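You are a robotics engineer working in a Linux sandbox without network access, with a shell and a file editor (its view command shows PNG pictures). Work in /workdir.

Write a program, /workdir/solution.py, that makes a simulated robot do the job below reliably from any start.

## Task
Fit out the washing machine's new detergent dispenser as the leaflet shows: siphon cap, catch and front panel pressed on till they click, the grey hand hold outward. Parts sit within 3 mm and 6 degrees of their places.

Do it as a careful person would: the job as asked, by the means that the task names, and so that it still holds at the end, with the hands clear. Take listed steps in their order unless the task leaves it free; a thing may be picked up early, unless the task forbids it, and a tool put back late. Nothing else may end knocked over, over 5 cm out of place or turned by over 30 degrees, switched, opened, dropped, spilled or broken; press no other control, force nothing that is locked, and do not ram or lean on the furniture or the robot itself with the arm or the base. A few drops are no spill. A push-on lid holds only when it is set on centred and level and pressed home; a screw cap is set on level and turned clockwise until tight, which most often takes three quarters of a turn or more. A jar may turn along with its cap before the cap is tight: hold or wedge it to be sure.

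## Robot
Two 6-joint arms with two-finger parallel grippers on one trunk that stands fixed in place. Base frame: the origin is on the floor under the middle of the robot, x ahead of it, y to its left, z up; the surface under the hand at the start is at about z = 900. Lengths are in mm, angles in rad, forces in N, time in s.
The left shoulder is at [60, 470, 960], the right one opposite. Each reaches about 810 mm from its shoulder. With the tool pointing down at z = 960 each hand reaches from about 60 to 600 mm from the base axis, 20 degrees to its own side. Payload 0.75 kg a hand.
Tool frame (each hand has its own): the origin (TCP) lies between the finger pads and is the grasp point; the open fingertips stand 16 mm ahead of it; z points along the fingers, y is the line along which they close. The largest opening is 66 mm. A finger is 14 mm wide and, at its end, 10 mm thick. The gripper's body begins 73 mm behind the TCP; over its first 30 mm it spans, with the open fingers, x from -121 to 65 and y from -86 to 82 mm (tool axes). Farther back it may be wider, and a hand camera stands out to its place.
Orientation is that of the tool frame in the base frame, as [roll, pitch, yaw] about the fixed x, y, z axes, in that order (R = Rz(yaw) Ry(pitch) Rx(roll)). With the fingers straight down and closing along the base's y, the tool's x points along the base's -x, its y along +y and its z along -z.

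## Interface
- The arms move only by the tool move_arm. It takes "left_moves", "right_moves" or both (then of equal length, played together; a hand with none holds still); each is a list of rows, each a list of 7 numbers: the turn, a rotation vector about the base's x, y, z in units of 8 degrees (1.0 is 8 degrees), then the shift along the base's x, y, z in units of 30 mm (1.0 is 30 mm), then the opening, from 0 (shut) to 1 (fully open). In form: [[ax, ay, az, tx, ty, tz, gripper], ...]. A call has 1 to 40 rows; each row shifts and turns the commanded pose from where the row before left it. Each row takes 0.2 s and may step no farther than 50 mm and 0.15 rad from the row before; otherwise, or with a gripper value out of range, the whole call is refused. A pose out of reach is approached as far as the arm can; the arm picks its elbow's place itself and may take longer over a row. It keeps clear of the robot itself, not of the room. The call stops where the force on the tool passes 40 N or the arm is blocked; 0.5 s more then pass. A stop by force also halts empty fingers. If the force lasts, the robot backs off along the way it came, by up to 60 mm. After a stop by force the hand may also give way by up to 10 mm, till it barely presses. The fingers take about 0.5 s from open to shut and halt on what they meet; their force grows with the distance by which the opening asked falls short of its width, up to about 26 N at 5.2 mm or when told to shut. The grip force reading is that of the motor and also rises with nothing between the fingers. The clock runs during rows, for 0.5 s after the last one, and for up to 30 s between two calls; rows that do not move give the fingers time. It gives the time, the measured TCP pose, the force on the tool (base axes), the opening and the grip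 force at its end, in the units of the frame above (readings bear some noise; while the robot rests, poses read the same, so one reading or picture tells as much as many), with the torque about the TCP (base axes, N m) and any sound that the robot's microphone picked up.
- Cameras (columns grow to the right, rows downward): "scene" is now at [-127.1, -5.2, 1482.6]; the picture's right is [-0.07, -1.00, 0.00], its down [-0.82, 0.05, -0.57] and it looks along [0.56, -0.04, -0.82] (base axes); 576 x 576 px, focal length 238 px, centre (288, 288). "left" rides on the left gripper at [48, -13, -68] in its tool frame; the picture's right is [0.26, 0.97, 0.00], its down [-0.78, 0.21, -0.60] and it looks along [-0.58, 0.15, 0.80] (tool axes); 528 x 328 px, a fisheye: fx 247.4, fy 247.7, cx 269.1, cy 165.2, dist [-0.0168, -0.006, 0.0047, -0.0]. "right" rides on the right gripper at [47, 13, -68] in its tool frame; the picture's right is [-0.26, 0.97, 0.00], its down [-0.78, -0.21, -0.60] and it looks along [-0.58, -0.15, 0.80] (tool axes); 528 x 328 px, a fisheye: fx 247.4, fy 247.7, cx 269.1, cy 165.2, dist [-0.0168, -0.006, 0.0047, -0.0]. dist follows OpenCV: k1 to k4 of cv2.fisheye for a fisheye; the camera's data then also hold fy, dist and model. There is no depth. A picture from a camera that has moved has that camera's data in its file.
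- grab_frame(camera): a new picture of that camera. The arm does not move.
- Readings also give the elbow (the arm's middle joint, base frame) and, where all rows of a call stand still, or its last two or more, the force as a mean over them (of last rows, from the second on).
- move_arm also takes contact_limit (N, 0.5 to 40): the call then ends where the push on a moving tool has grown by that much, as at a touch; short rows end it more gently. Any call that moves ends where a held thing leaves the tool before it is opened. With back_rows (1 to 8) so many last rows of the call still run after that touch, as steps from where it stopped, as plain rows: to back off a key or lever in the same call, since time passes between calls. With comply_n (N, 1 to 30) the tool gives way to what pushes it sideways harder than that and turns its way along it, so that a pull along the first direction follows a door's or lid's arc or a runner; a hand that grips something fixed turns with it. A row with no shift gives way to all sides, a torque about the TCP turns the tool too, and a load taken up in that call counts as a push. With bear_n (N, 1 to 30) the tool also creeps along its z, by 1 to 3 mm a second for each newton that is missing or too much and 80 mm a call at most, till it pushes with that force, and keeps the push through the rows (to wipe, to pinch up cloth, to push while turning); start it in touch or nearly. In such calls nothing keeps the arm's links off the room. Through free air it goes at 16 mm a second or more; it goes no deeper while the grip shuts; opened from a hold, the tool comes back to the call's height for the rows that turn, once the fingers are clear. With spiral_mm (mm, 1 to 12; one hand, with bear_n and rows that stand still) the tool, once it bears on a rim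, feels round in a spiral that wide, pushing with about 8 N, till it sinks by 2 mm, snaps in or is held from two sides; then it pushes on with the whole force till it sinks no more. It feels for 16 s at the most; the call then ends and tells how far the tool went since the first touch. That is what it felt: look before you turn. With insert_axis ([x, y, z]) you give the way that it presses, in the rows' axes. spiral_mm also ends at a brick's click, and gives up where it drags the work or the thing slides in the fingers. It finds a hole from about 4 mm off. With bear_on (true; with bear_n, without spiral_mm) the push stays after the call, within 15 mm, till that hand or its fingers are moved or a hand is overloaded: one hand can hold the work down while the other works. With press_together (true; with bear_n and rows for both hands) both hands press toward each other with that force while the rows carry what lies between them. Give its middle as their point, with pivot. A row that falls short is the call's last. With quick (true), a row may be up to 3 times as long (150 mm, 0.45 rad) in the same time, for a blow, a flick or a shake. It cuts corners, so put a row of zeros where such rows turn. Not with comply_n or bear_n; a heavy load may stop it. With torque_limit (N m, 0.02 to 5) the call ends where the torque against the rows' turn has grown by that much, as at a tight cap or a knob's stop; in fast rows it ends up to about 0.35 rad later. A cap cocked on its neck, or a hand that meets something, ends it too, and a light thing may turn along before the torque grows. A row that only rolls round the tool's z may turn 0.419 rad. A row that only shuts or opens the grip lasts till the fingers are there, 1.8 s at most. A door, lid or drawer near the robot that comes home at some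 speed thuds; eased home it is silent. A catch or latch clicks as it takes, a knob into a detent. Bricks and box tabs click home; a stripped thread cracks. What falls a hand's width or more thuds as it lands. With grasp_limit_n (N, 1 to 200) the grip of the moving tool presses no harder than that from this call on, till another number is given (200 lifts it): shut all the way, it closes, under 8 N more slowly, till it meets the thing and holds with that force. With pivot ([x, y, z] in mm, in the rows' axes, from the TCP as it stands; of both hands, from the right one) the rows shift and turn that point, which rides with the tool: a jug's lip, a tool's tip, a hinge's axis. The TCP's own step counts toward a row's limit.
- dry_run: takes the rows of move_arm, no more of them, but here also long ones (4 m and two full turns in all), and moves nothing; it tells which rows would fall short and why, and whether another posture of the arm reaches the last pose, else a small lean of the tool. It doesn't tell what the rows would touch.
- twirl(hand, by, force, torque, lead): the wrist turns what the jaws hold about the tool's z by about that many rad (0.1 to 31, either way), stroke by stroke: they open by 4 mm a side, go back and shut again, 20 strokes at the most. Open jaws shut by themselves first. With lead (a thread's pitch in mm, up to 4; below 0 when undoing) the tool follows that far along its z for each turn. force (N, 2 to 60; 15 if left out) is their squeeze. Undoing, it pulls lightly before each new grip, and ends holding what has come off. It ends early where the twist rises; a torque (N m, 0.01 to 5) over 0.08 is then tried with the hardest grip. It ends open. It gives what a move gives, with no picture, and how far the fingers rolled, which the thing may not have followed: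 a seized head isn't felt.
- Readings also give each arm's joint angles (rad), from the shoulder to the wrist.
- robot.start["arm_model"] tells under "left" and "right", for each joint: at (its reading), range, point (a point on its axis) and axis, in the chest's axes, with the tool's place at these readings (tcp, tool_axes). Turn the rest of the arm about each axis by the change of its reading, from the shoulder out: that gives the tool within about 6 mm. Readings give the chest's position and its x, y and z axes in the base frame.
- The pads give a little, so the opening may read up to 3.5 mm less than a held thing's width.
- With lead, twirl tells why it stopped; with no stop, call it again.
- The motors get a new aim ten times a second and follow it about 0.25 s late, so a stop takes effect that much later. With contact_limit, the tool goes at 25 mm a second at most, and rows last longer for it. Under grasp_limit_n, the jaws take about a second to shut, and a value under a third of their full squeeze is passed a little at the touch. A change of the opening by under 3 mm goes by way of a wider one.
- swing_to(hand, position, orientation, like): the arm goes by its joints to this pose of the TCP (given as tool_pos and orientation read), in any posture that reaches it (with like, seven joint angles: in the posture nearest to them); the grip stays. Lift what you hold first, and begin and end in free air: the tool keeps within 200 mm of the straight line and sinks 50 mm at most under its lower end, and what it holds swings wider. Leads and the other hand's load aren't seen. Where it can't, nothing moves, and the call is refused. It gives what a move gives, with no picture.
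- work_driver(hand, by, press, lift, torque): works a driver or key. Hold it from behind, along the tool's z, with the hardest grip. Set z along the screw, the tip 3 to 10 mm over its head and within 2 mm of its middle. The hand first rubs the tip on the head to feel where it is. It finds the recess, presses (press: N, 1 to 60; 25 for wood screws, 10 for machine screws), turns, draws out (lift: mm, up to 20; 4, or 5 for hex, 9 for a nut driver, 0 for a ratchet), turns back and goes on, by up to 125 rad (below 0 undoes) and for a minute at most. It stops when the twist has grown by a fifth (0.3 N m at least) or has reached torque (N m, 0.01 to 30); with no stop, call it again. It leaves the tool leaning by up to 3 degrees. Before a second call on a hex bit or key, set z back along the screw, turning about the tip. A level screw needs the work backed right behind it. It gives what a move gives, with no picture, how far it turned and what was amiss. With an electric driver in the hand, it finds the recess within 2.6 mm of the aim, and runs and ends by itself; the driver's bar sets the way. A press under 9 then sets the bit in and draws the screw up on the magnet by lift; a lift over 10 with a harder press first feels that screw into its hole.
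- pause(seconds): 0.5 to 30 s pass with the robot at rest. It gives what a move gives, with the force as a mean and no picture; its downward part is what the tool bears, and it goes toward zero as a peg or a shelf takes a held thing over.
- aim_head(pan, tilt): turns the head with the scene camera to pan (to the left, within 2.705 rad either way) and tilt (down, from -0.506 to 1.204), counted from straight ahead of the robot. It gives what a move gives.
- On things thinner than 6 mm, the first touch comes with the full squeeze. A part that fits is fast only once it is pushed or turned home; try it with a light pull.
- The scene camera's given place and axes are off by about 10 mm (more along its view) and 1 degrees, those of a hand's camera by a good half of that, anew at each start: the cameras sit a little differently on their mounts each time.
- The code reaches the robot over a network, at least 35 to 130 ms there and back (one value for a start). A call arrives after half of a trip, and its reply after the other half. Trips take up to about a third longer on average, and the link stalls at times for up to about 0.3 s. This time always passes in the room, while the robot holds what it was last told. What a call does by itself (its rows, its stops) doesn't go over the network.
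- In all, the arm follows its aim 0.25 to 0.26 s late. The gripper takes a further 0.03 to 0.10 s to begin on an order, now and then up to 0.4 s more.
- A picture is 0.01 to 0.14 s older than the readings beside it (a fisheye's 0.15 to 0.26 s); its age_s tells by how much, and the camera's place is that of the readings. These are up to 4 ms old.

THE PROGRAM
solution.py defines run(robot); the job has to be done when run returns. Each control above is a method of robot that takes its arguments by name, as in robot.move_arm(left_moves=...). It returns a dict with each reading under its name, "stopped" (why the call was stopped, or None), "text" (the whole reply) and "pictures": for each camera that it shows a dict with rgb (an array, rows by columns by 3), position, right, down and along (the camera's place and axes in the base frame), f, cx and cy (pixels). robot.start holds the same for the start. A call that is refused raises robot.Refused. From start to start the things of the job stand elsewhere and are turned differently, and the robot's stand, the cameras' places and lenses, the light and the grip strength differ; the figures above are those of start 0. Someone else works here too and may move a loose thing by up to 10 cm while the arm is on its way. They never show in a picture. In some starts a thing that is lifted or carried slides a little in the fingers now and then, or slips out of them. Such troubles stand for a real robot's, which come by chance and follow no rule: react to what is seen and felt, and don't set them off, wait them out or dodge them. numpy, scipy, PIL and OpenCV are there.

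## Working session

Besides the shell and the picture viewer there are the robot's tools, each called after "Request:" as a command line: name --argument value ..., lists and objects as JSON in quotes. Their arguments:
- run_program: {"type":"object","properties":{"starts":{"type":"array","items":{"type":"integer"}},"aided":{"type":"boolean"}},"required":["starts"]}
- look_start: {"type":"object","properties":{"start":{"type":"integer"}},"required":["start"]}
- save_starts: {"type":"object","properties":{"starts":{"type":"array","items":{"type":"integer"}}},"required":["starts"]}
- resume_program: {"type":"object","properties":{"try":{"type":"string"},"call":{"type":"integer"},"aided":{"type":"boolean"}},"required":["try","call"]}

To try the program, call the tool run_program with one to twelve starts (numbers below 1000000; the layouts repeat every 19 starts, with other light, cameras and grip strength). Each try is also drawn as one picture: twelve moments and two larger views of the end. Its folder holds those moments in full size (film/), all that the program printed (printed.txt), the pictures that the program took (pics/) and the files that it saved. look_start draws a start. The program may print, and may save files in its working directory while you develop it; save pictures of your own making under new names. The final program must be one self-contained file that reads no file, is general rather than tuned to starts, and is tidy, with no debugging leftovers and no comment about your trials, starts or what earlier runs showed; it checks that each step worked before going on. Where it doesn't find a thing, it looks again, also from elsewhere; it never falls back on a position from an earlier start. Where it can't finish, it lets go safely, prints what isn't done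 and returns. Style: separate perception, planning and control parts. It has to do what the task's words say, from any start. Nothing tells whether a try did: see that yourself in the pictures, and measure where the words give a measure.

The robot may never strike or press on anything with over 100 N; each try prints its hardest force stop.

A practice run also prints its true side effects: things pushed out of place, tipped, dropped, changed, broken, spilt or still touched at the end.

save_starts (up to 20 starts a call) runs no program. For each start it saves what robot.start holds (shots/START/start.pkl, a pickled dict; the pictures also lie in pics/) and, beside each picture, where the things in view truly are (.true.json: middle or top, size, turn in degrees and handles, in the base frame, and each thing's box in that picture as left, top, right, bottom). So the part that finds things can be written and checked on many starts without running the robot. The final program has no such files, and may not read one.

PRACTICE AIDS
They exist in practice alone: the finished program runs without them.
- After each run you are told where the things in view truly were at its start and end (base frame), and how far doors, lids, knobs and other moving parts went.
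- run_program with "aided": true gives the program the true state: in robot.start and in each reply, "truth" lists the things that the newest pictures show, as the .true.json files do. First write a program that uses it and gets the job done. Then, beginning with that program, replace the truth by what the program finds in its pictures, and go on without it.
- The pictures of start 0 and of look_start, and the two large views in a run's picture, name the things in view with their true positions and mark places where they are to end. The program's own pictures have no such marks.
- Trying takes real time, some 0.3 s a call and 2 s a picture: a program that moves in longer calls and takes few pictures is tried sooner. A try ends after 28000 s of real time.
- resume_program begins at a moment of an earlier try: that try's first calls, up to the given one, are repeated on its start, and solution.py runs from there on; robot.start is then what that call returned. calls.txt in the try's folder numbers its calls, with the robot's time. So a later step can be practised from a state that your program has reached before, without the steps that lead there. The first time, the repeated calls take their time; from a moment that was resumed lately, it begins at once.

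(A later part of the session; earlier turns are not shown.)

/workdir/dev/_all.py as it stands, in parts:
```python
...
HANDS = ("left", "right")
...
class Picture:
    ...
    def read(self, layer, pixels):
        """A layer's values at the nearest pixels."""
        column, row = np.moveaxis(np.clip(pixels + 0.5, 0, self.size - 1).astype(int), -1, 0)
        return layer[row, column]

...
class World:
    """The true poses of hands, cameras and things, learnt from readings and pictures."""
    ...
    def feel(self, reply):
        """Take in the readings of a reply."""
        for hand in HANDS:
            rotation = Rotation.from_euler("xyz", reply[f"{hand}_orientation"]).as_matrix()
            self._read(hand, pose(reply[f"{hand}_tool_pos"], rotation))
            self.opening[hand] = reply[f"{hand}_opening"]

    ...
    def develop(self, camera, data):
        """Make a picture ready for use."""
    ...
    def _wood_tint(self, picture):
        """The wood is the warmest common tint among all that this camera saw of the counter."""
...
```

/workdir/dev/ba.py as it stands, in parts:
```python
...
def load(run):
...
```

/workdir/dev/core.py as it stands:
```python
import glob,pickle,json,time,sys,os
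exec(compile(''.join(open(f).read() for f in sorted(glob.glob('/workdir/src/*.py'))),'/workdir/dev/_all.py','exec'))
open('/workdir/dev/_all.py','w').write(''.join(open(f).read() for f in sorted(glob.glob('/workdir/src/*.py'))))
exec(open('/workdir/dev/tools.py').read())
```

Request:
run_program --starts '[0,1,2,5,7,9,10,11,13,14,17,18]' --aided true

```text
start 0: the program ran to its end; ended at 67 s after 16 calls; force stops 0; side effects: none; picture: runs/007_start0/film.png
truly, at the start (base frame, mm): white detergent dispenser middle [466.0, 134.0, 925.0], turned -81.0 degrees; blue liquid flap middle [387.0, -419.0, 936.0], turned -62.0 degrees; purple softener cover middle [465.0, -284.0, 914.0], turned -147.0 degrees; blue siphon cap middle [472.0, -160.0, 926.0], turned -77.0 degrees; green release catch middle [366.0, -334.0, 911.0], turned -116.0 degrees; dispenser front panel middle [343.0, -120.0, 934.0], turned -158.0 degrees; leaflet middle [405.0, 531.0, 1033.0], turned -89.0 degrees; spare mop pad middle [615.0, 547.0, 905.0]; flap stand middle [387.0, -420.0, 911.0], turned -62.0 degrees; oven mode dial middle [249.0, -360.0, 798.0], turned to 0.0 degrees (shut 0.0, open 270.0); floor spray bottle trigger middle [632.0, 197.0, 1114.0], turned to -0.0 degrees (shut 0.0, open 20.0); floor spray bottle head middle [639.0, 167.0, 1036.0], turned -78.0 degrees; floor spray bottle middle [640.0, 160.0, 1003.0], turned -78.0 degrees; sponge middle [630.0, -370.0, 916.0]
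truly, at the end (base frame, mm): white detergent dispenser middle [466.0, 134.0, 925.0], turned -81.0 degrees; blue liquid flap middle [387.0, -419.0, 936.0], turned -62.0 degrees; purple softener cover middle [465.0, -284.0, 914.0], turned -147.0 degrees; blue siphon cap middle [472.0, -160.0, 926.0], turned -77.0 degrees; green release catch middle [366.0, -334.0, 911.0], turned -116.0 degrees; dispenser front panel middle [343.0, -120.0, 934.0], turned -158.0 degrees; leaflet middle [405.0, 531.0, 1033.0], turned -89.0 degrees; flap stand middle [387.0, -420.0, 911.0], turned -62.0 degrees; oven mode dial middle [249.0, -360.0, 798.0], turned to 0.0 degrees (shut 0.0, open 270.0); oven temperature dial middle [249.0, -700.0, 798.0], turned to 0.0 degrees (shut 0.0, open 260.0)
truly, parts that move: oven mode dial turns from 0 (shut) to 270 (open) degrees: 0 at the start, 0 to 0 on the way, 0 at the end; floor spray bottle trigger turns from 0 (shut) to 20 (open) degrees: -0 at the start, -0 to -0 on the way, -0 at the end; oven temperature dial turns from 0 (shut) to 260 (open) degrees: 0 at the start, 0 to 0 on the way, 0 at the end; top drawer slides from 0 (shut) to 475 (open) mm: 0 at the start, 0 to 0 on the way, 0 at the end; second drawer slides from 0 (shut) to 475 (open) mm: 0 at the start, 0 to 0 on the way, 0 at the end
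cpu 38 calls 17

start 1: the program ran to its end; ended at 65 s after 14 calls; force stops 0; side effects: none; picture: runs/007_start1/film.png
truly, at the start (base frame, mm): white detergent dispenser middle [417.0, 104.0, 925.0], turned -45.0 degrees; blue liquid flap middle [366.0, -316.0, 936.0], turned -99.0 degrees; purple softener cover middle [423.0, -107.0, 914.0], turned 11.0 degrees; blue siphon cap middle [461.0, -296.0, 926.0], turned -82.0 degrees; green release catch middle [428.0, -482.0, 911.0], turned 95.0 degrees; dispenser front panel middle [418.0, -173.0, 934.0], turned -87.0 degrees; flap stand middle [366.0, -316.0, 911.0], turned -99.0 degrees; oven mode dial middle [249.0, -360.0, 798.0], turned to 0.0 degrees (shut 0.0, open 270.0); floor spray bottle head middle [639.0, 167.0, 1036.0], turned -78.0 degrees; floor spray bottle trigger middle [632.0, 197.0, 1114.0], turned to -0.0 degrees (shut 0.0, open 20.0); floor spray bottle middle [640.0, 160.0, 1003.0], turned -78.0 degrees; top drawer middle [506.0, 35.0, 772.0], slid to 0.0 (shut 0.0, open 475.0); sponge middle [630.0, -370.0, 916.0]
truly, at the end (base frame, mm): white detergent dispenser middle [417.0, 104.0, 925.0], turned -45.0 degrees; blue liquid flap middle [366.0, -316.0, 936.0], turned -99.0 degrees; purple softener cover middle [423.0, -107.0, 914.0], turned 11.0 degrees; blue siphon cap middle [461.0, -296.0, 926.0], turned -82.0 degrees; green release catch middle [428.0, -482.0, 911.0], turned 95.0 degrees; dispenser front panel middle [418.0, -173.0, 934.0], turned -87.0 degrees; leaflet middle [419.0, 564.0, 1033.0], turned -92.0 degrees; flap stand middle [366.0, -316.0, 911.0], turned -99.0 degrees; oven mode dial middle [249.0, -360.0, 798.0], turned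 to 0.0 degrees (shut 0.0, open 270.0); oven temperature dial middle [249.0, -700.0, 798.0], turned to 0.0 degrees (shut 0.0, open 260.0)
truly, parts that move: oven mode dial turns from 0 (shut) to 270 (open) degrees: 0 at the start, 0 to 0 on the way, 0 at the end; floor spray bottle trigger turns from 0 (shut) to 20 (open) degrees: -0 at the start, -0 to -0 on the way, -0 at the end; top drawer slides from 0 (shut) to 475 (open) mm: 0 at the start, 0 to 0 on the way, 0 at the end; oven temperature dial turns from 0 (shut) to 260 (open) degrees: 0 at the start, 0 to 0 on the way, 0 at the end; second drawer slides from 0 (shut) to 475 (open) mm: 0 at the start, 0 to 0 on the way, 0 at the end
cpu 33 calls 15

start 2: the program ran to its end; ended at 57 s after 12 calls; force stops 0; side effects: none; picture: runs/007_start2/film.png
truly, at the start (base frame, mm): white detergent dispenser middle [461.0, 164.0, 925.0], turned 71.0 degrees; blue liquid flap middle [419.0, -383.0, 936.0], turned -101.0 degrees; purple softener cover middle [485.0, -70.0, 914.0], turned 112.0 degrees; blue siphon cap middle [414.0, -242.0, 926.0], turned -70.0 degrees; green release catch middle [359.0, -313.0, 911.0], turned -61.0 degrees; dispenser front panel middle [401.0, -164.0, 934.0], turned -100.0 degrees; oven temperature dial middle [249.0, -700.0, 798.0], turned to 0.0 degrees (shut 0.0, open 260.0); floor spray bottle head middle [639.0, 167.0, 1036.0], turned -78.0 degrees; floor spray bottle trigger middle [632.0, 197.0, 1114.0], turned to -0.0 degrees (shut 0.0, open 20.0); flap stand middle [418.0, -384.0, 911.0], turned -101.0 degrees; floor spray bottle middle [640.0, 160.0, 1003.0], turned -78.0 degrees; top drawer middle [506.0, 35.0, 772.0], slid to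 0.0 (shut 0.0, open 475.0); teaspoon middle [615.0, -660.0, 907.0], turned 82.0 degrees; oven mode dial middle [249.0, -360.0, 798.0], turned to 0.0 degrees (shut 0.0, open 270.0)
truly, at the end (base frame, mm): white detergent dispenser middle [413.0, 179.0, 925.0], turned 80.0 degrees; blue liquid flap middle [419.0, -383.0, 936.0], turned -101.0 degrees; purple softener cover middle [485.0, -70.0, 914.0], turned 112.0 degrees; blue siphon cap middle [414.0, -242.0, 926.0], turned -70.0 degrees; green release catch middle [359.0, -313.0, 911.0], turned -61.0 degrees; dispenser front panel middle [401.0, -164.0, 934.0], turned -100.0 degrees; leaflet middle [400.0, 575.0, 1033.0], turned -90.0 degrees; flap stand middle [418.0, -384.0, 911.0], turned -101.0 degrees; oven mode dial middle [249.0, -360.0, 798.0], turned to 0.0 degrees (shut 0.0, open 270.0); oven temperature dial middle [249.0, -700.0, 798.0], turned to 0.0 degrees (shut 0.0, open 260.0)
truly, parts that move: oven temperature dial turns from 0 (shut) to 260 (open) degrees: 0 at the start, 0 to 0 on the way, 0 at the end; floor spray bottle trigger turns from 0 (shut) to 20 (open) degrees: -0 at the start, -0 to -0 on the way, -0 at the end; top drawer slides from 0 (shut) to 475 (open) mm: 0 at the start, 0 to 0 on the way, 0 at the end; oven mode dial turns from 0 (shut) to 270 (open) degrees: 0 at the start, 0 to 0 on the way, 0 at the end; second drawer slides from 0 (shut) to 475 (open) mm: 0 at the start, 0 to 0 on the way, 0 at the end
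cpu 31 calls 13

start 5: the program ran to its end; ended at 66 s after 14 calls; force stops 0; side effects: none; picture: runs/007_start5/film.png
truly, at the start (base frame, mm): white detergent dispenser middle [524.0, 182.0, 925.0], turned 14.0 degrees; blue liquid flap middle [593.0, -220.0, 936.0], turned -98.0 degrees; purple softener cover middle [474.0, -350.0, 914.0], turned 116.0 degrees; blue siphon cap middle [445.0, -187.0, 926.0], turned 69.0 degrees; green release catch middle [496.0, -234.0, 911.0], turned -88.0 degrees; dispenser front panel middle [556.0, -70.0, 934.0], turned -94.0 degrees; oven mode dial middle [349.0, -310.0, 798.0], turned to 0.0 degrees (shut 0.0, open 270.0); flap stand middle [593.0, -220.0, 911.0], turned -98.0 degrees
truly, at the end (base frame, mm): white detergent dispenser middle [524.0, 182.0, 925.0], turned 14.0 degrees; blue liquid flap middle [593.0, -220.0, 936.0], turned -98.0 degrees; purple softener cover middle [474.0, -350.0, 914.0], turned 116.0 degrees; blue siphon cap middle [445.0, -187.0, 926.0], turned 69.0 degrees; green release catch middle [496.0, -234.0, 911.0], turned -88.0 degrees; dispenser front panel middle [556.0, -70.0, 934.0], turned -94.0 degrees; leaflet middle [508.0, 596.0, 1033.0], turned -92.0 degrees; oven temperature dial middle [349.0, -650.0, 798.0], turned to 0.0 degrees (shut 0.0, open 260.0); oven mode dial middle [349.0, -310.0, 798.0], turned to 0.0 degrees (shut 0.0, open 270.0)
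truly, parts that move: oven mode dial turns from 0 (shut) to 270 (open) degrees: 0 at the start, 0 to 0 on the way, 0 at the end; oven temperature dial turns from 0 (shut) to 260 (open) degrees: 0 at the start, 0 to 0 on the way, 0 at the end; floor spray bottle trigger turns from 0 (shut) to 20 (open) degrees: -0 at the start, -0 to -0 on the way, -0 at the end; top drawer slides from 0 (shut) to 475 (open) mm: 0 at the start, 0 to 0 on the way, 0 at the end; second drawer slides from 0 (shut) to 475 (open) mm: 0 at the start, 0 to 0 on the way, 0 at the end
cpu 36 calls 15

start 7: the program ran to its end; ended at 62 s after 14 calls; force stops 0; side effects: none; picture: runs/007_start7/film.png
truly, at the start (base frame, mm): white detergent dispenser middle [455.0, 130.0, 925.0], turned 112.0 degrees; blue liquid flap middle [500.0, -399.0, 936.0], turned -95.0 degrees; purple softener cover middle [456.0, -80.0, 914.0], turned 6.0 degrees; blue siphon cap middle [369.0, -260.0, 926.0], turned -79.0 degrees; green release catch middle [369.0, -349.0, 911.0], turned -58.0 degrees; dispenser front panel middle [395.0, -194.0, 934.0], turned 81.0 degrees; flap stand middle [500.0, -399.0, 911.0], turned -95.0 degrees; floor spray bottle trigger middle [632.0, 197.0, 1114.0], turned to -0.0 degrees (shut 0.0, open 20.0); floor spray bottle head middle [639.0, 167.0, 1036.0], turned -78.0 degrees; oven mode dial middle [249.0, -360.0, 798.0], turned to 0.0 degrees (shut 0.0, open 270.0); floor spray bottle middle [640.0, 160.0, 1003.0], turned -78.0 degrees; top drawer middle [506.0, 35.0, 772.0], slid to 0.0 (shut 0.0, open 475.0); sponge middle [630.0, -370.0, 916.0]; leaflet middle [408.0, 513.0, 1033.0], turned -92.0 degrees
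truly, at the end (base frame, mm): white detergent dispenser middle [455.0, 130.0, 925.0], turned 112.0 degrees; blue liquid flap middle [500.0, -399.0, 936.0], turned -95.0 degrees; purple softener cover middle [456.0, -80.0, 914.0], turned 6.0 degrees; blue siphon cap middle [369.0, -260.0, 926.0], turned -79.0 degrees; green release catch middle [369.0, -349.0, 911.0], turned -58.0 degrees; dispenser front panel middle [395.0, -194.0, 934.0], turned 81.0 degrees; leaflet middle [408.0, 513.0, 1033.0], turned -92.0 degrees; oven mode dial middle [249.0, -360.0, 798.0], turned to 0.0 degrees (shut 0.0, open 270.0); oven temperature dial middle [249.0, -700.0, 798.0], turned to 0.0 degrees (shut 0.0, open 260.0); flap stand middle [500.0, -399.0, 911.0], turned -95.0 degrees
truly, parts that move: floor spray bottle trigger turns from 0 (shut) to 20 (open) degrees: -0 at the start, -0 to -0 on the way, -0 at the end; oven mode dial turns from 0 (shut) to 270 (open) degrees: 0 at the start, 0 to 0 on the way, 0 at the end; top drawer slides from 0 (shut) to 475 (open) mm: 0 at the start, 0 to 0 on the way, 0 at the end; oven temperature dial turns from 0 (shut) to 260 (open) degrees: 0 at the start, 0 to 0 on the way, 0 at the end
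cpu 32 calls 15

start 9: the program ran to its end; ended at 71 s after 14 calls; force stops 0; side effects: none; picture: runs/007_start9/film.png
truly, at the start (base frame, mm): white detergent dispenser middle [453.0, 76.0, 925.0], turned -81.0 degrees; blue liquid flap middle [562.0, -444.0, 936.0], turned -99.0 degrees; purple softener cover middle [548.0, -126.0, 914.0], turned -94.0 degrees; blue siphon cap middle [537.0, -249.0, 926.0], turned 129.0 degrees; green release catch middle [385.0, -327.0, 911.0], turned -61.0 degrees; dispenser front panel middle [405.0, -149.0, 934.0], turned -32.0 degrees; floor spray bottle trigger middle [682.0, 97.0, 1114.0], turned to -0.0 degrees (shut 0.0, open 20.0); floor spray bottle head middle [689.0, 67.0, 1036.0], turned -78.0 degrees; floor spray bottle middle [690.0, 60.0, 1003.0], turned -78.0 degrees; flap stand middle [562.0, -444.0, 911.0], turned -99.0 degrees; oven mode dial middle [299.0, -460.0, 798.0], turned to 0.0 degrees (shut 0.0, open 270.0); leaflet middle [464.0, 449.0, 1033.0], turned -86.0 degrees
truly, at the end (base frame, mm): white detergent dispenser middle [453.0, 76.0, 925.0], turned -81.0 degrees; blue liquid flap middle [562.0, -444.0, 936.0], turned -99.0 degrees; purple softener cover middle [548.0, -126.0, 914.0], turned -94.0 degrees; blue siphon cap middle [537.0, -249.0, 926.0], turned 129.0 degrees; green release catch middle [385.0, -327.0, 911.0], turned -61.0 degrees; dispenser front panel middle [405.0, -149.0, 934.0], turned -32.0 degrees; leaflet middle [464.0, 449.0, 1033.0], turned -86.0 degrees; oven mode dial middle [299.0, -460.0, 798.0], turned to 0.0 degrees (shut 0.0, open 270.0)
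truly, parts that move: floor spray bottle trigger turns from 0 (shut) to 20 (open) degrees: -0 at the start, -0 to -0 on the way, -0 at the end; oven mode dial turns from 0 (shut) to 270 (open) degrees: 0 at the start, 0 to 0 on the way, 0 at the end; top drawer slides from 0 (shut) to 475 (open) mm: 0 at the start, 0 to 0 on the way, 0 at the end; second drawer slides from 0 (shut) to 475 (open) mm: 0 at the start, 0 to 0 on the way, 0 at the end
cpu 37 calls 15

start 10: the program ran to its end; ended at 64 s after 14 calls; force stops 0; side effects: none; picture: runs/007_start10/film.png
truly, at the start (base frame, mm): white detergent dispenser middle [439.0, 248.0, 925.0], turned 124.0 degrees; blue liquid flap middle [518.0, -318.0, 936.0], turned -58.0 degrees; purple softener cover middle [424.0, 64.0, 914.0], turned 9.0 degrees; blue siphon cap middle [318.0, 2.0, 926.0], turned -5.0 degrees; green release catch middle [404.0, -170.0, 911.0], turned -111.0 degrees; dispenser front panel middle [456.0, -30.0, 934.0], turned -67.0 degrees; floor spray bottle head middle [639.0, 267.0, 1036.0], turned -78.0 degrees; floor spray bottle trigger middle [632.0, 297.0, 1114.0], turned to -0.0 degrees (shut 0.0, open 20.0); oven mode dial middle [249.0, -260.0, 798.0], turned to 0.0 degrees (shut 0.0, open 270.0); floor spray bottle middle [640.0, 260.0, 1003.0], turned -78.0 degrees; flap stand middle [519.0, -319.0, 911.0], turned -58.0 degrees; top drawer middle [506.0, 135.0, 772.0], slid to 0.0 (shut 0.0, open 475.0)
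truly, at the end (base frame, mm): white detergent dispenser middle [439.0, 248.0, 925.0], turned 124.0 degrees; blue liquid flap middle [518.0, -318.0, 936.0], turned -58.0 degrees; purple softener cover middle [424.0, 64.0, 914.0], turned 9.0 degrees; blue siphon cap middle [318.0, 2.0, 926.0], turned -5.0 degrees; green release catch middle [404.0, -170.0, 911.0], turned -111.0 degrees; dispenser front panel middle [456.0, -30.0, 934.0], turned -67.0 degrees; leaflet middle [417.0, 647.0, 1033.0], turned -89.0 degrees; oven temperature dial middle [249.0, -600.0, 798.0], turned to 0.0 degrees (shut 0.0, open 260.0); oven mode dial middle [249.0, -260.0, 798.0], turned to 0.0 degrees (shut 0.0, open 270.0)
truly, parts that move: floor spray bottle trigger turns from 0 (shut) to 20 (open) degrees: -0 at the start, -0 to -0 on the way, -0 at the end; oven mode dial turns from 0 (shut) to 270 (open) degrees: 0 at the start, 0 to 0 on the way, 0 at the end; top drawer slides from 0 (shut) to 475 (open) mm: 0 at the start, 0 to 0 on the way, 0 at the end; oven temperature dial turns from 0 (shut) to 260 (open) degrees: 0 at the start, 0 to 0 on the way, 0 at the end; second drawer slides from 0 (shut) to 475 (open) mm: 0 at the start, 0 to 0 on the way, 0 at the end
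cpu 33 calls 15

start 11: the program ran to its end; ended at 58 s after 14 calls; force stops 0; side effects: none; picture: runs/007_start11/film.png
truly, at the start (base frame, mm): white detergent dispenser middle [509.0, 155.0, 925.0], turned -85.0 degrees; blue liquid flap middle [466.0, -410.0, 936.0], turned -119.0 degrees; purple softener cover middle [430.0, -72.0, 914.0], turned 137.0 degrees; blue siphon cap middle [532.0, -272.0, 926.0], turned -99.0 degrees; green release catch middle [459.0, -526.0, 911.0], turned 110.0 degrees; dispenser front panel middle [510.0, -214.0, 934.0], turned 78.0 degrees; oven temperature dial middle [299.0, -750.0, 798.0], turned to 0.0 degrees (shut 0.0, open 260.0); floor spray bottle trigger middle [682.0, 147.0, 1114.0], turned to -0.0 degrees (shut 0.0, open 20.0); floor spray bottle head middle [689.0, 117.0, 1036.0], turned -78.0 degrees; flap stand middle [465.0, -411.0, 911.0], turned -119.0 degrees; oven mode dial middle [299.0, -410.0, 798.0], turned to 0.0 degrees (shut 0.0, open 270.0); floor spray bottle middle [690.0, 110.0, 1003.0], turned -78.0 degrees
truly, at the end (base frame, mm): white detergent dispenser middle [509.0, 155.0, 925.0], turned -85.0 degrees; blue liquid flap middle [466.0, -410.0, 936.0], turned -119.0 degrees; purple softener cover middle [430.0, -72.0, 914.0], turned 137.0 degrees; blue siphon cap middle [532.0, -272.0, 926.0], turned -99.0 degrees; green release catch middle [459.0, -526.0, 911.0], turned 110.0 degrees; dispenser front panel middle [510.0, -214.0, 934.0], turned 78.0 degrees; leaflet middle [457.0, 512.0, 1033.0], turned -92.0 degrees; oven mode dial middle [299.0, -410.0, 798.0], turned to 0.0 degrees (shut 0.0, open 270.0); flap stand middle [465.0, -411.0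, 911.0], turned -119.0 degrees; oven temperature dial middle [299.0, -750.0, 798.0], turned to 0.0 degrees (shut 0.0, open 260.0)
truly, parts that move: oven temperature dial turns from 0 (shut) to 260 (open) degrees: 0 at the start, 0 to 0 on the way, 0 at the end; floor spray bottle trigger turns from 0 (shut) to 20 (open) degrees: -0 at the start, -0 to -0 on the way, -0 at the end; oven mode dial turns from 0 (shut) to 270 (open) degrees: 0 at the start, 0 to 0 on the way, 0 at the end; top drawer slides from 0 (shut) to 475 (open) mm: 0 at the start, 0 to 0 on the way, 0 at the end
cpu 31 calls 15

start 13: the program ran to its end; ended at 56 s after 14 calls; force stops 0; side effects: none; picture: runs/007_start13/film.png
truly, at the start (base frame, mm): white detergent dispenser middle [577.0, 274.0, 925.0], turned 107.0 degrees; blue liquid flap middle [446.0, -329.0, 936.0], turned -81.0 degrees; purple softener cover middle [557.0, -111.0, 914.0], turned 42.0 degrees; blue siphon cap middle [520.0, -217.0, 926.0], turned -104.0 degrees; green release catch middle [428.0, -238.0, 911.0], turned -27.0 degrees; dispenser front panel middle [550.0, 83.0, 934.0], turned -103.0 degrees; leaflet middle [532.0, 669.0, 1033.0], turned -89.0 degrees; oven temperature dial middle [349.0, -600.0, 798.0], turned to 0.0 degrees (shut 0.0, open 260.0); flap stand middle [446.0, -330.0, 911.0], turned -81.0 degrees
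truly, at the end (base frame, mm): white detergent dispenser middle [577.0, 274.0, 925.0], turned 107.0 degrees; blue liquid flap middle [446.0, -329.0, 936.0], turned -81.0 degrees; purple softener cover middle [557.0, -111.0, 914.0], turned 42.0 degrees; blue siphon cap middle [520.0, -217.0, 926.0], turned -104.0 degrees; green release catch middle [428.0, -238.0, 911.0], turned -27.0 degrees; dispenser front panel middle [550.0, 83.0, 934.0], turned -103.0 degrees; oven temperature dial middle [349.0, -600.0, 798.0], turned to 0.0 degrees (shut 0.0, open 260.0); flap stand middle [446.0, -330.0, 911.0], turned -81.0 degrees; leaflet middle [532.0, 669.0, 1033.0], turned -89.0 degrees; oven mode dial middle [349.0, -260.0, 798.0], turned to 0.0 degrees (shut 0.0, open 270.0)
truly, parts that move: oven temperature dial turns from 0 (shut) to 260 (open) degrees: 0 at the start, 0 to 0 on the way, 0 at the end; oven mode dial turns from 0 (shut) to 270 (open) degrees: 0 at the start, 0 to 0 on the way, 0 at the end; floor spray bottle trigger turns from 0 (shut) to 20 (open) degrees: -0 at the start, -0 to -0 on the way, -0 at the end; top drawer slides from 0 (shut) to 475 (open) mm: 0 at the start, 0 to 0 on the way, 0 at the end; second drawer slides from 0 (shut) to 475 (open) mm: 0 at the start, 0 to 0 on the way, 0 at the end
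cpu 30 calls 15

start 14: the program ran to its end; ended at 63 s after 14 calls; force stops 0; side effects: none; picture: runs/007_start14/film.png
truly, at the start (base frame, mm): white detergent dispenser middle [423.0, 51.0, 925.0], turned -172.0 degrees; blue liquid flap middle [342.0, -469.0, 936.0], turned -106.0 degrees; purple softener cover middle [421.0, -122.0, 914.0], turned 14.0 degrees; blue siphon cap middle [328.0, -174.0, 926.0], turned -93.0 degrees; green release catch middle [446.0, -382.0, 911.0], turned -97.0 degrees; dispenser front panel middle [416.0, -230.0, 934.0], turned -77.0 degrees; leaflet middle [439.0, 407.0, 1033.0], turned -91.0 degrees; spare mop pad middle [615.0, 497.0, 905.0]; flap stand middle [342.0, -469.0, 911.0], turned -106.0 degrees; oven mode dial middle [249.0, -410.0, 798.0], turned to 0.0 degrees (shut 0.0, open 270.0); floor spray bottle trigger middle [632.0, 147.0, 1114.0], turned to -0.0 degrees (shut 0.0, open 20.0); floor spray bottle head middle [639.0, 117.0, 1036.0], turned -78.0 degrees
truly, at the end (base frame, mm): white detergent dispenser middle [423.0, 51.0, 925.0], turned -172.0 degrees; blue liquid flap middle [342.0, -469.0, 936.0], turned -106.0 degrees; purple softener cover middle [421.0, -122.0, 914.0], turned 14.0 degrees; blue siphon cap middle [328.0, -174.0, 926.0], turned -93.0 degrees; green release catch middle [446.0, -382.0, 911.0], turned -97.0 degrees; dispenser front panel middle [416.0, -230.0, 934.0], turned -77.0 degrees; flap stand middle [342.0, -469.0, 911.0], turned -106.0 degrees; leaflet middle [439.0, 407.0, 1033.0], turned -91.0 degrees; oven mode dial middle [249.0, -410.0, 798.0], turned to 0.0 degrees (shut 0.0, open 270.0); oven temperature dial middle [249.0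, -750.0, 798.0], turned to 0.0 degrees (shut 0.0, open 260.0)
truly, parts that move: oven mode dial turns from 0 (shut) to 270 (open) degrees: 0 at the start, 0 to 0 on the way, 0 at the end; floor spray bottle trigger turns from 0 (shut) to 20 (open) degrees: -0 at the start, -0 to -0 on the way, -0 at the end; oven temperature dial turns from 0 (shut) to 260 (open) degrees: 0 at the start, 0 to 0 on the way, 0 at the end; top drawer slides from 0 (shut) to 475 (open) mm: 0 at the start, 0 to 0 on the way, 0 at the end
cpu 35 calls 15

start 17: the program ran to its end; ended at 45 s after 10 calls; force stops 0; side effects: none; picture: runs/007_start17/film.png
truly, at the start (base frame, mm): white detergent dispenser middle [419.0, 119.0, 925.0], turned 74.0 degrees; blue liquid flap middle [471.0, -483.0, 936.0], turned -115.0 degrees; purple softener cover middle [346.0, -493.0, 914.0], turned 102.0 degrees; blue siphon cap middle [441.0, -335.0, 926.0], turned -99.0 degrees; green release catch middle [385.0, -287.0, 911.0], turned -91.0 degrees; dispenser front panel middle [394.0, -111.0, 934.0], turned -174.0 degrees; leaflet middle [416.0, 512.0, 1033.0], turned -93.0 degrees; spare mop pad middle [615.0, 497.0, 905.0]; flap stand middle [471.0, -483.0, 911.0], turned -115.0 degrees; oven mode dial middle [249.0, -410.0, 798.0], turned to 0.0 degrees (shut 0.0, open 270.0); sponge middle [630.0, -420.0, 916.0]; floor spray bottle trigger middle [632.0, 147.0, 1114.0], turned to -0.0 degrees (shut 0.0, open 20.0); floor spray bottle head middle [639.0, 117.0, 1036.0], turned -78.0 degrees; microfibre cloth middle [700.0, -180.0, 906.0]
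truly, at the end (base frame, mm): white detergent dispenser middle [419.0, 119.0, 925.0], turned 74.0 degrees; purple softener cover middle [346.0, -493.0, 914.0], turned 102.0 degrees; blue siphon cap middle [441.0, -335.0, 926.0], turned -99.0 degrees; green release catch middle [385.0, -287.0, 911.0], turned -91.0 degrees; dispenser front panel middle [394.0, -111.0, 934.0], turned -174.0 degrees; oven mode dial middle [249.0, -410.0, 798.0], turned to 0.0 degrees (shut 0.0, open 270.0); flap stand middle [471.0, -483.0, 911.0], turned -115.0 degrees; floor spray bottle trigger middle [632.0, 147.0, 1114.0], turned to -0.0 degrees (shut 0.0, open 20.0); floor spray bottle middle [640.0, 110.0, 1003.0], turned -78.0 degrees; floor spray bottle head middle [639.0, 117.0, 1036.0], turned -78.0 degrees; leaflet middle [416.0, 512.0, 1033.0], turned -93.0 degrees; sponge middle [630.0, -420.0, 916.0]; top drawer middle [506.0, -15.0, 772.0], slid to 0.0 (shut 0.0, open 475.0); microfibre cloth middle [700.0, -180.0, 906.0]; spare mop pad middle [615.0, 497.0, 905.0]
truly, parts that move: oven mode dial turns from 0 (shut) to 270 (open) degrees: 0 at the start, 0 to 0 on the way, 0 at the end; floor spray bottle trigger turns from 0 (shut) to 20 (open) degrees: -0 at the start, -0 to -0 on the way, -0 at the end; oven temperature dial turns from 0 (shut) to 260 (open) degrees: 0 at the start, 0 to 0 on the way, 0 at the end; top drawer slides from 0 (shut) to 475 (open) mm: 0 at the start, 0 to 0 on the way, 0 at the end
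Traceback (most recent call last):
  File "solution.py", line 1357, in run
    try: job(REC)
         ~~~^^^^^
  File "solution.py", line 1367, in job
    for h in HANDS: eyes.park(h)
                    ~~~~~~~~~^^^
  File "solution.py", line 1231, in park
    self.go(hand, goal)
    ~~~~~~~^^^^^^^^^^^^
  File "solution.py", line 1226, in go
    raise Setback(f"the {hand} hand found no clear way")
<run_path>.Setback: the left hand found no clear way
cpu 35 calls 11

start 18: the program ran to its end; ended at 57 s after 12 calls; force stops 0; side effects: none; picture: runs/007_start18/film.png
truly, at the start (base frame, mm): white detergent dispenser middle [471.0, 162.0, 925.0], turned -22.0 degrees; blue liquid flap middle [507.0, -309.0, 936.0], turned -93.0 degrees; purple softener cover middle [484.0, -374.0, 914.0], turned 178.0 degrees; blue siphon cap middle [490.0, -180.0, 926.0], turned 40.0 degrees; green release catch middle [430.0, -167.0, 911.0], turned -92.0 degrees; dispenser front panel middle [470.0, -68.0, 934.0], turned 96.0 degrees; oven temperature dial middle [299.0, -650.0, 798.0], turned to 0.0 degrees (shut 0.0, open 260.0); floor spray bottle head middle [689.0, 217.0, 1036.0], turned -78.0 degrees; floor spray bottle trigger middle [682.0, 247.0, 1114.0], turned to -0.0 degrees (shut 0.0, open 20.0); top drawer middle [556.0, 85.0, 772.0], slid to 0.0 (shut 0.0, open 475.0)
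truly, at the end (base frame, mm): white detergent dispenser middle [471.0, 162.0, 925.0], turned -22.0 degrees; blue liquid flap middle [507.0, -309.0, 936.0], turned -93.0 degrees; purple softener cover middle [484.0, -374.0, 914.0], turned 178.0 degrees; blue siphon cap middle [490.0, -180.0, 926.0], turned 40.0 degrees; green release catch middle [430.0, -167.0, 911.0], turned -92.0 degrees; dispenser front panel middle [470.0, -68.0, 934.0], turned 96.0 degrees; leaflet middle [475.0, 618.0, 1033.0], turned -89.0 degrees; oven temperature dial middle [299.0, -650.0, 798.0], turned to 0.0 degrees (shut 0.0, open 260.0); oven mode dial middle [299.0, -310.0, 798.0], turned to 0.0 degrees (shut 0.0, open 270.0); flap stand middle [506.0, -309.0, 911.0], turned -93.0 degrees
truly, parts that move: oven temperature dial turns from 0 (shut) to 260 (open) degrees: 0 at the start, 0 to 0 on the way, 0 at the end; floor spray bottle trigger turns from 0 (shut) to 20 (open) degrees: -0 at the start, -0 to -0 on the way, -0 at the end; top drawer slides from 0 (shut) to 475 (open) mm: 0 at the start, 0 to 0 on the way, 0 at the end; oven mode dial turns from 0 (shut) to 270 (open) degrees: 0 at the start, 0 to 0 on the way, 0 at the end; second drawer slides from 0 (shut) to 475 (open) mm: 0 at the start, 0 to 0 on the way, 0 at the end
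cpu 30 calls 13
```

```bash
cd /workdir; for d in runs/007_*; do echo $d $(grep edge $d/log.txt | tail -1 | awk '{print $4}' | cut -c1-5) $(grep -c '!!' $d/log.txt); tail -6 $d/log.txt | cut -d']' -f2- | tr -s ' ' | tr '\n' ';'; echo; done
```

```text
runs/007_start0 314.3 0
 dispenser 1 [-4.5 -3.9 -0. 1.2]; front panel 1 [ -5.5 5.8 -0. -179.1]; cover 3 [-3.7 6.2 0.4 0.8]; catch 3 [-3. 4.9 -0.3 1.4]; siphon cap 1 [-6.6 5.7 0.1 0. ]; flap 1 [-2.7 5.2 -0.1 1.9];
runs/007_start1 286.0 0
 dispenser 1 [ 3.1 -0.7 -0. -0.2]; front panel 2 [ 4.5 -4.1 0.1 -0.8]; cover 1 [ 6.5 -3.5 0.1 -0.5]; catch 1 [ 2.2 -6. -0. 0.2]; siphon cap 2 [ 4.1 -5.4 0. 0. ]; flap 2 [ 3.1 -3.5 -0.1 -1. ];
runs/007_start10 276.0 0
 dispenser 2 [-1.6 -0.7 -0.2 0.2]; front panel 1 [-6.9 3.5 0.2 0.4]; cover 1 [-2.5 -0.3 -0. -0.6]; catch 1 [-3.1 -1.4 -0. -0.6]; siphon cap 1 [-1.7 -0.6 0.1 0. ]; flap 1 [-3.1 -1.3 -0. -0.3];
runs/007_start11 319.2 0
 dispenser 2 [ 0.2 -11.8 -0.1 -0.8]; front panel 2 [ -4.5 -12.3 -0.1 -0.2]; cover 2 [ -3.1 -10.1 0.2 -1.4]; catch 2 [ -9.3 -10.1 -0. -0.4]; siphon cap 2 [ -5.8 -11.8 -0. 0. ]; flap 1 [ -7.3 -10.8 -0. -0.3];
runs/007_start13 376.0 0
 dispenser 2 [ 1.5 1. -0.1 1.5]; front panel 1 [ 2.2 4.9 0.1 -179.4]; cover 1 [1.7 2.8 0.1 0.9]; catch 2 [ 0.4 2.5 -0. -0.5]; siphon cap 2 [-0.1 2.9 0. 0. ]; flap 1 [ 0.1 2.8 -0.1 -1.2];
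runs/007_start14 291.5 0
 dispenser 1 [-9.9 -5.2 -0.1 -0. ]; front panel 1 [-3.7 -1.6 -0.1 2.7]; cover 1 [-7.7 -6.4 0.1 0.9]; catch 1 [-4. -6.6 -0. 4.2]; siphon cap 1 [-4.9 -6.5 0.1 0. ]; flap 1 [-6.3 -4.2 -0.1 2. ];
runs/007_start17 263.9 0
 dispenser 1 [5.8 8.4 0. 1. ]; front panel 1 [ 9.3 11. -0. 0.7]; cover 1 [-5. 23.7 -0. 1.6]; catch 1 [-12.9 24.8 0. 3.6]; siphon cap 1 [-12.2 26.6 0.1 0. ]; flap 1 [-13.2 32. -0. 1. ];
runs/007_start18 336.0 0
 dispenser 2 [ 6.1 -7.8 0.1 -0. ]; front panel 1 [ 4.8 -8.6 -0.1 -0.2]; cover 1 [ 4.6 -7.5 0.1 -0.1]; catch 1 [ 5.5 -7.3 -0.1 -0.5]; siphon cap 1 [ 5.6 -7.9 0.1 0. ]; flap 1 [ 3.6 -8.2 -0. -0. ];
runs/007_start2 280.9 0
 dispenser 2 [ 34. -16.1 0.1 -3.9]; front panel 2 [ 12.6 -13.2 0.2 -3.5]; cover 1 [ 20.5 -15.5 -0. -3.4]; catch 1 [ 4.5 -11.2 -0. -3.6]; siphon cap 2 [ 9.1 -13.3 -0.2 0. ]; flap 1 [ -4.3 -12.6 -0. -2.5];
runs/007_start5 376.0 0
 dispenser 0 [ 1.7 12.3 -0. 1. ]; front panel 1 [ 1.8 11.9 0.1 0.7]; cover 1 [ 4.5 11. -0. 1.2]; catch 2 [ 2.5 12.1 -0.1 1.5]; siphon cap 1 [ 2. 11.1 0.1 0. ]; flap 1 [ 3. 13.6 0. 1.4];
runs/007_start7 276.0 0
 dispenser 1 [-4.1 -3.2 0. -0.8]; front panel 2 [-4.7 1.2 -0.3 -1.3]; cover 1 [-4.4 0.4 0. -0.6]; catch 1 [-7.5 3.8 0. 0.4]; siphon cap 2 [-6.7 2.6 0.3 0. ]; flap 1 [-8.7 3.3 -0. -1.1];
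runs/007_start9 336.0 0
 dispenser 1 [ 5.9 0.3 -0. 1.1]; front panel 0 [ 11.4 -1.1 -0. -179.5]; cover 1 [13.8 -2.7 0. 0.8]; catch 1 [14.1 -8.1 -0. 1.3]; siphon cap 1 [13.6 -4.4 0. 0. ]; flap 1 [ 2.5 -8.4 -0. -1.2];
```

```bash
cd /workdir && export OMP_NUM_THREADS=1 OPENBLAS_NUM_THREADS=1; grep -h see runs/007_start{17,5,9}/log.txt | grep -v scene | cut -c1-150; cat > dev/g2.py <<'E'
import pickle,cv2,numpy as np,sys
t=[]
for a in sys.argv[1:]:
    r,*ns=a.split(':'); import glob; L=pickle.load(open(glob.glob(f'/workdir/runs/{r}')[0]+'/log.pkl','rb'))
    for i,(n,k,x) in enumerate(L):
        if n=='grab_frame' and (str(i) in ns or (not ns and k['camera']!='scene')):
            im=cv2.imdecode(x['pictures'][k['camera']]['rgb'],1)[:328,:528,::-1].copy(); cv2.putText(im,f"{r} {i} {k['camera']}",(4,16),0,.5,(0,255,255),1); t.append(im)
while len(t)%3: t.append(t[0]*0)
cv2.imwrite('/workdir/view/a.png',np.vstack([np.hstack(t[i:i+3]) for i in range(0,len(t),3)]))
E
python3 dev/g2.py 007_start17 007_start5 007_start9
```

```text
[6 t=23]   see left  dispenser ok  q=0.66 s=3 n=697 d=272 step [-24.7   7.8   0.2  -1.1  -4.    0.4] err [ 3.5  7.   0.  -0.5]
[6 t=23]   see left  front pan ok  q=0.58 s=2 n=109 d=402 step [-7.2 -7.7 -4.9 -0.3 -4.1  5.8] err [ 9.3 11.  -0.   0.7]
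[8 t=36]   see right cover     ok  q=0.81 s=11 n=151 d=199 step [-13.9  18.5  -6.3   0.6   0.5  -0. ] err [-10.1  25.9   0.    2. ]
[8 t=36]   see right flap      ok  q=0.78 s=3 n=61 d=263 step [ 2.2 -3.3  0.5  0.3  0.7 -2.4] err [-16.   32.   -0.1   0.4]
[10 t=45]   see right cover     NO  q=0.46 s=10 n=113 d=279 step [-6.8 -4.6 -8.1  0.4 -0.8  0. ] err [-9.3 25.4  0.1  1. ]
[10 t=45]   see right catch     ok  q=0.65 s=8 n=77 d=199 step [-6.9 -3.7 -2.6  1.2 -0.8  0.7] err [-13.6  24.7   0.    2.9]
[10 t=45]   see right siphon ca ok  q=0.82 s=3 n=69 d=241 step [-2.1 -1.2 -2.6  0.2 -0.5  0.7] err [-12.2  26.6   0.1   0. ]
[10 t=45]   see right front pan ok  q=0.64 s=4 n=212 d=283 step [-14.1  -6.5  -9.5   1.   -0.7  -1.5] err [ 4.8 13.6  0.   0.2]
[10 t=45]   see right catch     ok  q=0.70 s=1 n=62 d=240 step [-0.5 -1.1  1.  -0.2 -0.4  0.8] err [ 2.5 14.8 -0.1  0.6]
[10 t=45]   see right siphon ca ok  q=0.81 s=2 n=80 d=210 step [ 0.6 -0.8 -0.9 -0.4 -0.1  1. ] err [ 3.2 13.4  0.   0. ]
[12 t=55]   see right cover     ok  q=0.82 s=8 n=143 d=215 step [-6.4  3.9  3.7 -0.8  1.  -0.6] err [ 5.2 10.5 -0.1  1.2]
[12 t=55]   see right catch     ok  q=0.70 s=1 n=33 d=240 step [-1.3  0.1  1.4 -0.1 -0.2 -0.2] err [ 3.2 12.4 -0.1  1.6]
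[12 t=55]   see right flap      ok  q=0.72 s=2 n=56 d=307 step [ 3.4  4.7  3.3 -0.1 -4.   5.5] err [ 3.  13.6  0.   1.4]
[6 t=27]   see left  dispenser ok  q=0.67 s=3 n=911 d=247 step [  1.6 -14.5  -7.7   1.9   1.5  -1.7] err [7.  1.2 0.  1.3]
[8 t=38]   see right cover     ok  q=0.76 s=4 n=98 d=298 step [-2.5 -9.3 -7.7  0.  -0.7  0.2] err [14.7 -2.5  0.   0.4]
[8 t=38]   see right siphon ca ok  q=0.79 s=1 n=56 d=292 step [ 1.7 -0.9 -0.9 -0.  -0.2 -0.1] err [13.5 -3.9  0.   0. ]
[10 t=50]   see right catch     ok  q=0.52 s=3 n=53 d=272 step [ 5.6 -2.4  2.4 -0.8 -3.9  3.2] err [14.5 -8.  -0.   1.3]
[12 t=59]   see right flap      ok  q=0.55 s=1 n=85 d=208 step [ 1.1  1.8  2.9 -0.1  1.2 -2.1] err [ 2.5 -8.4 -0.  -1.2]
```

View /workdir/view/a.png

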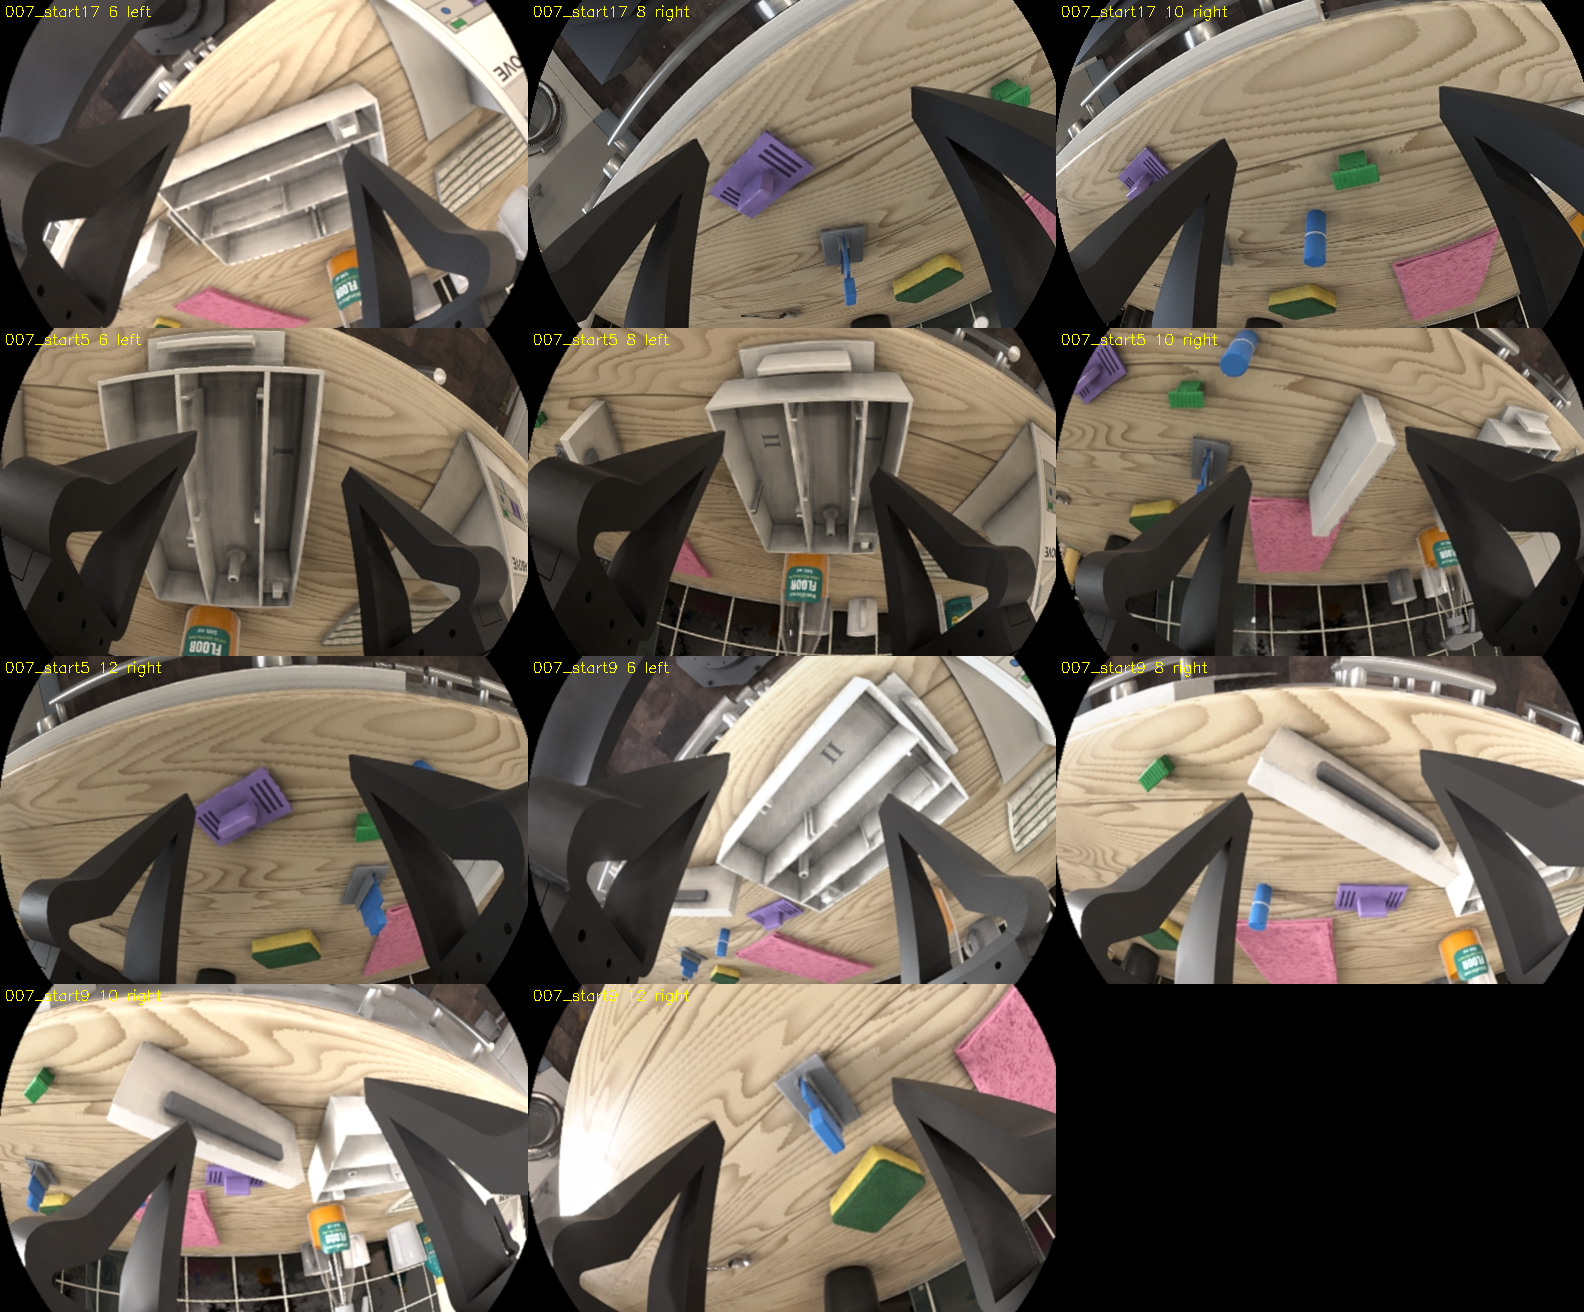

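```bash
cd /workdir && cat > dev/g3.py <<'E'
exec(open('/workdir/dev/core.py').read())
def fat(r):
    r=dict(r)
    if 'pictures' in r: r['pictures']={c:{**p,'rgb':cv2.imdecode(p['rgb'],1)} for c,p in r['pictures'].items()}
    return r
rows=[]
for a in sys.argv[1:]:
    r,*ns=a.split(':'); L=pickle.load(open(f'/workdir/runs/{r}/log.pkl','rb')); W=World(fat(L[0][2]))
    for h in HANDS: W.develop(h,fat(L[0][2])['pictures'][h])
    for i,(n,k,x) in enumerate(L):
        if n=='grab_frame':
            p=W.develop(k['camera'],fat(x)['pictures'][k['camera']])
            if str(i) in ns:
                w=W._wood_tint(p); print(r,i,w); jet=lambda a:cv2.applyColorMap(np.uint8(np.clip(a*255,0,255)),cv2.COLORMAP_JET)
                rows.append(np.hstack([np.uint8(p.rgb[:,:,::-1]),jet((p.tint-w)[...,0]*2+.3),jet(p.layers['white'][...,0]*1.5+1.2)]))
        elif i: W.feel(x)
cv2.imwrite('view/a.png',np.vstack(rows))
E
python3 dev/g3.py 007_start5:6 007_start9:8:10 007_start0:8
```

```text
007_start5 6 [-0.42  0.05]
007_start9 8 [-0.29  0.03]
007_start9 10 [-0.3   0.03]
007_start0 8 [-0.46  0.08]
```

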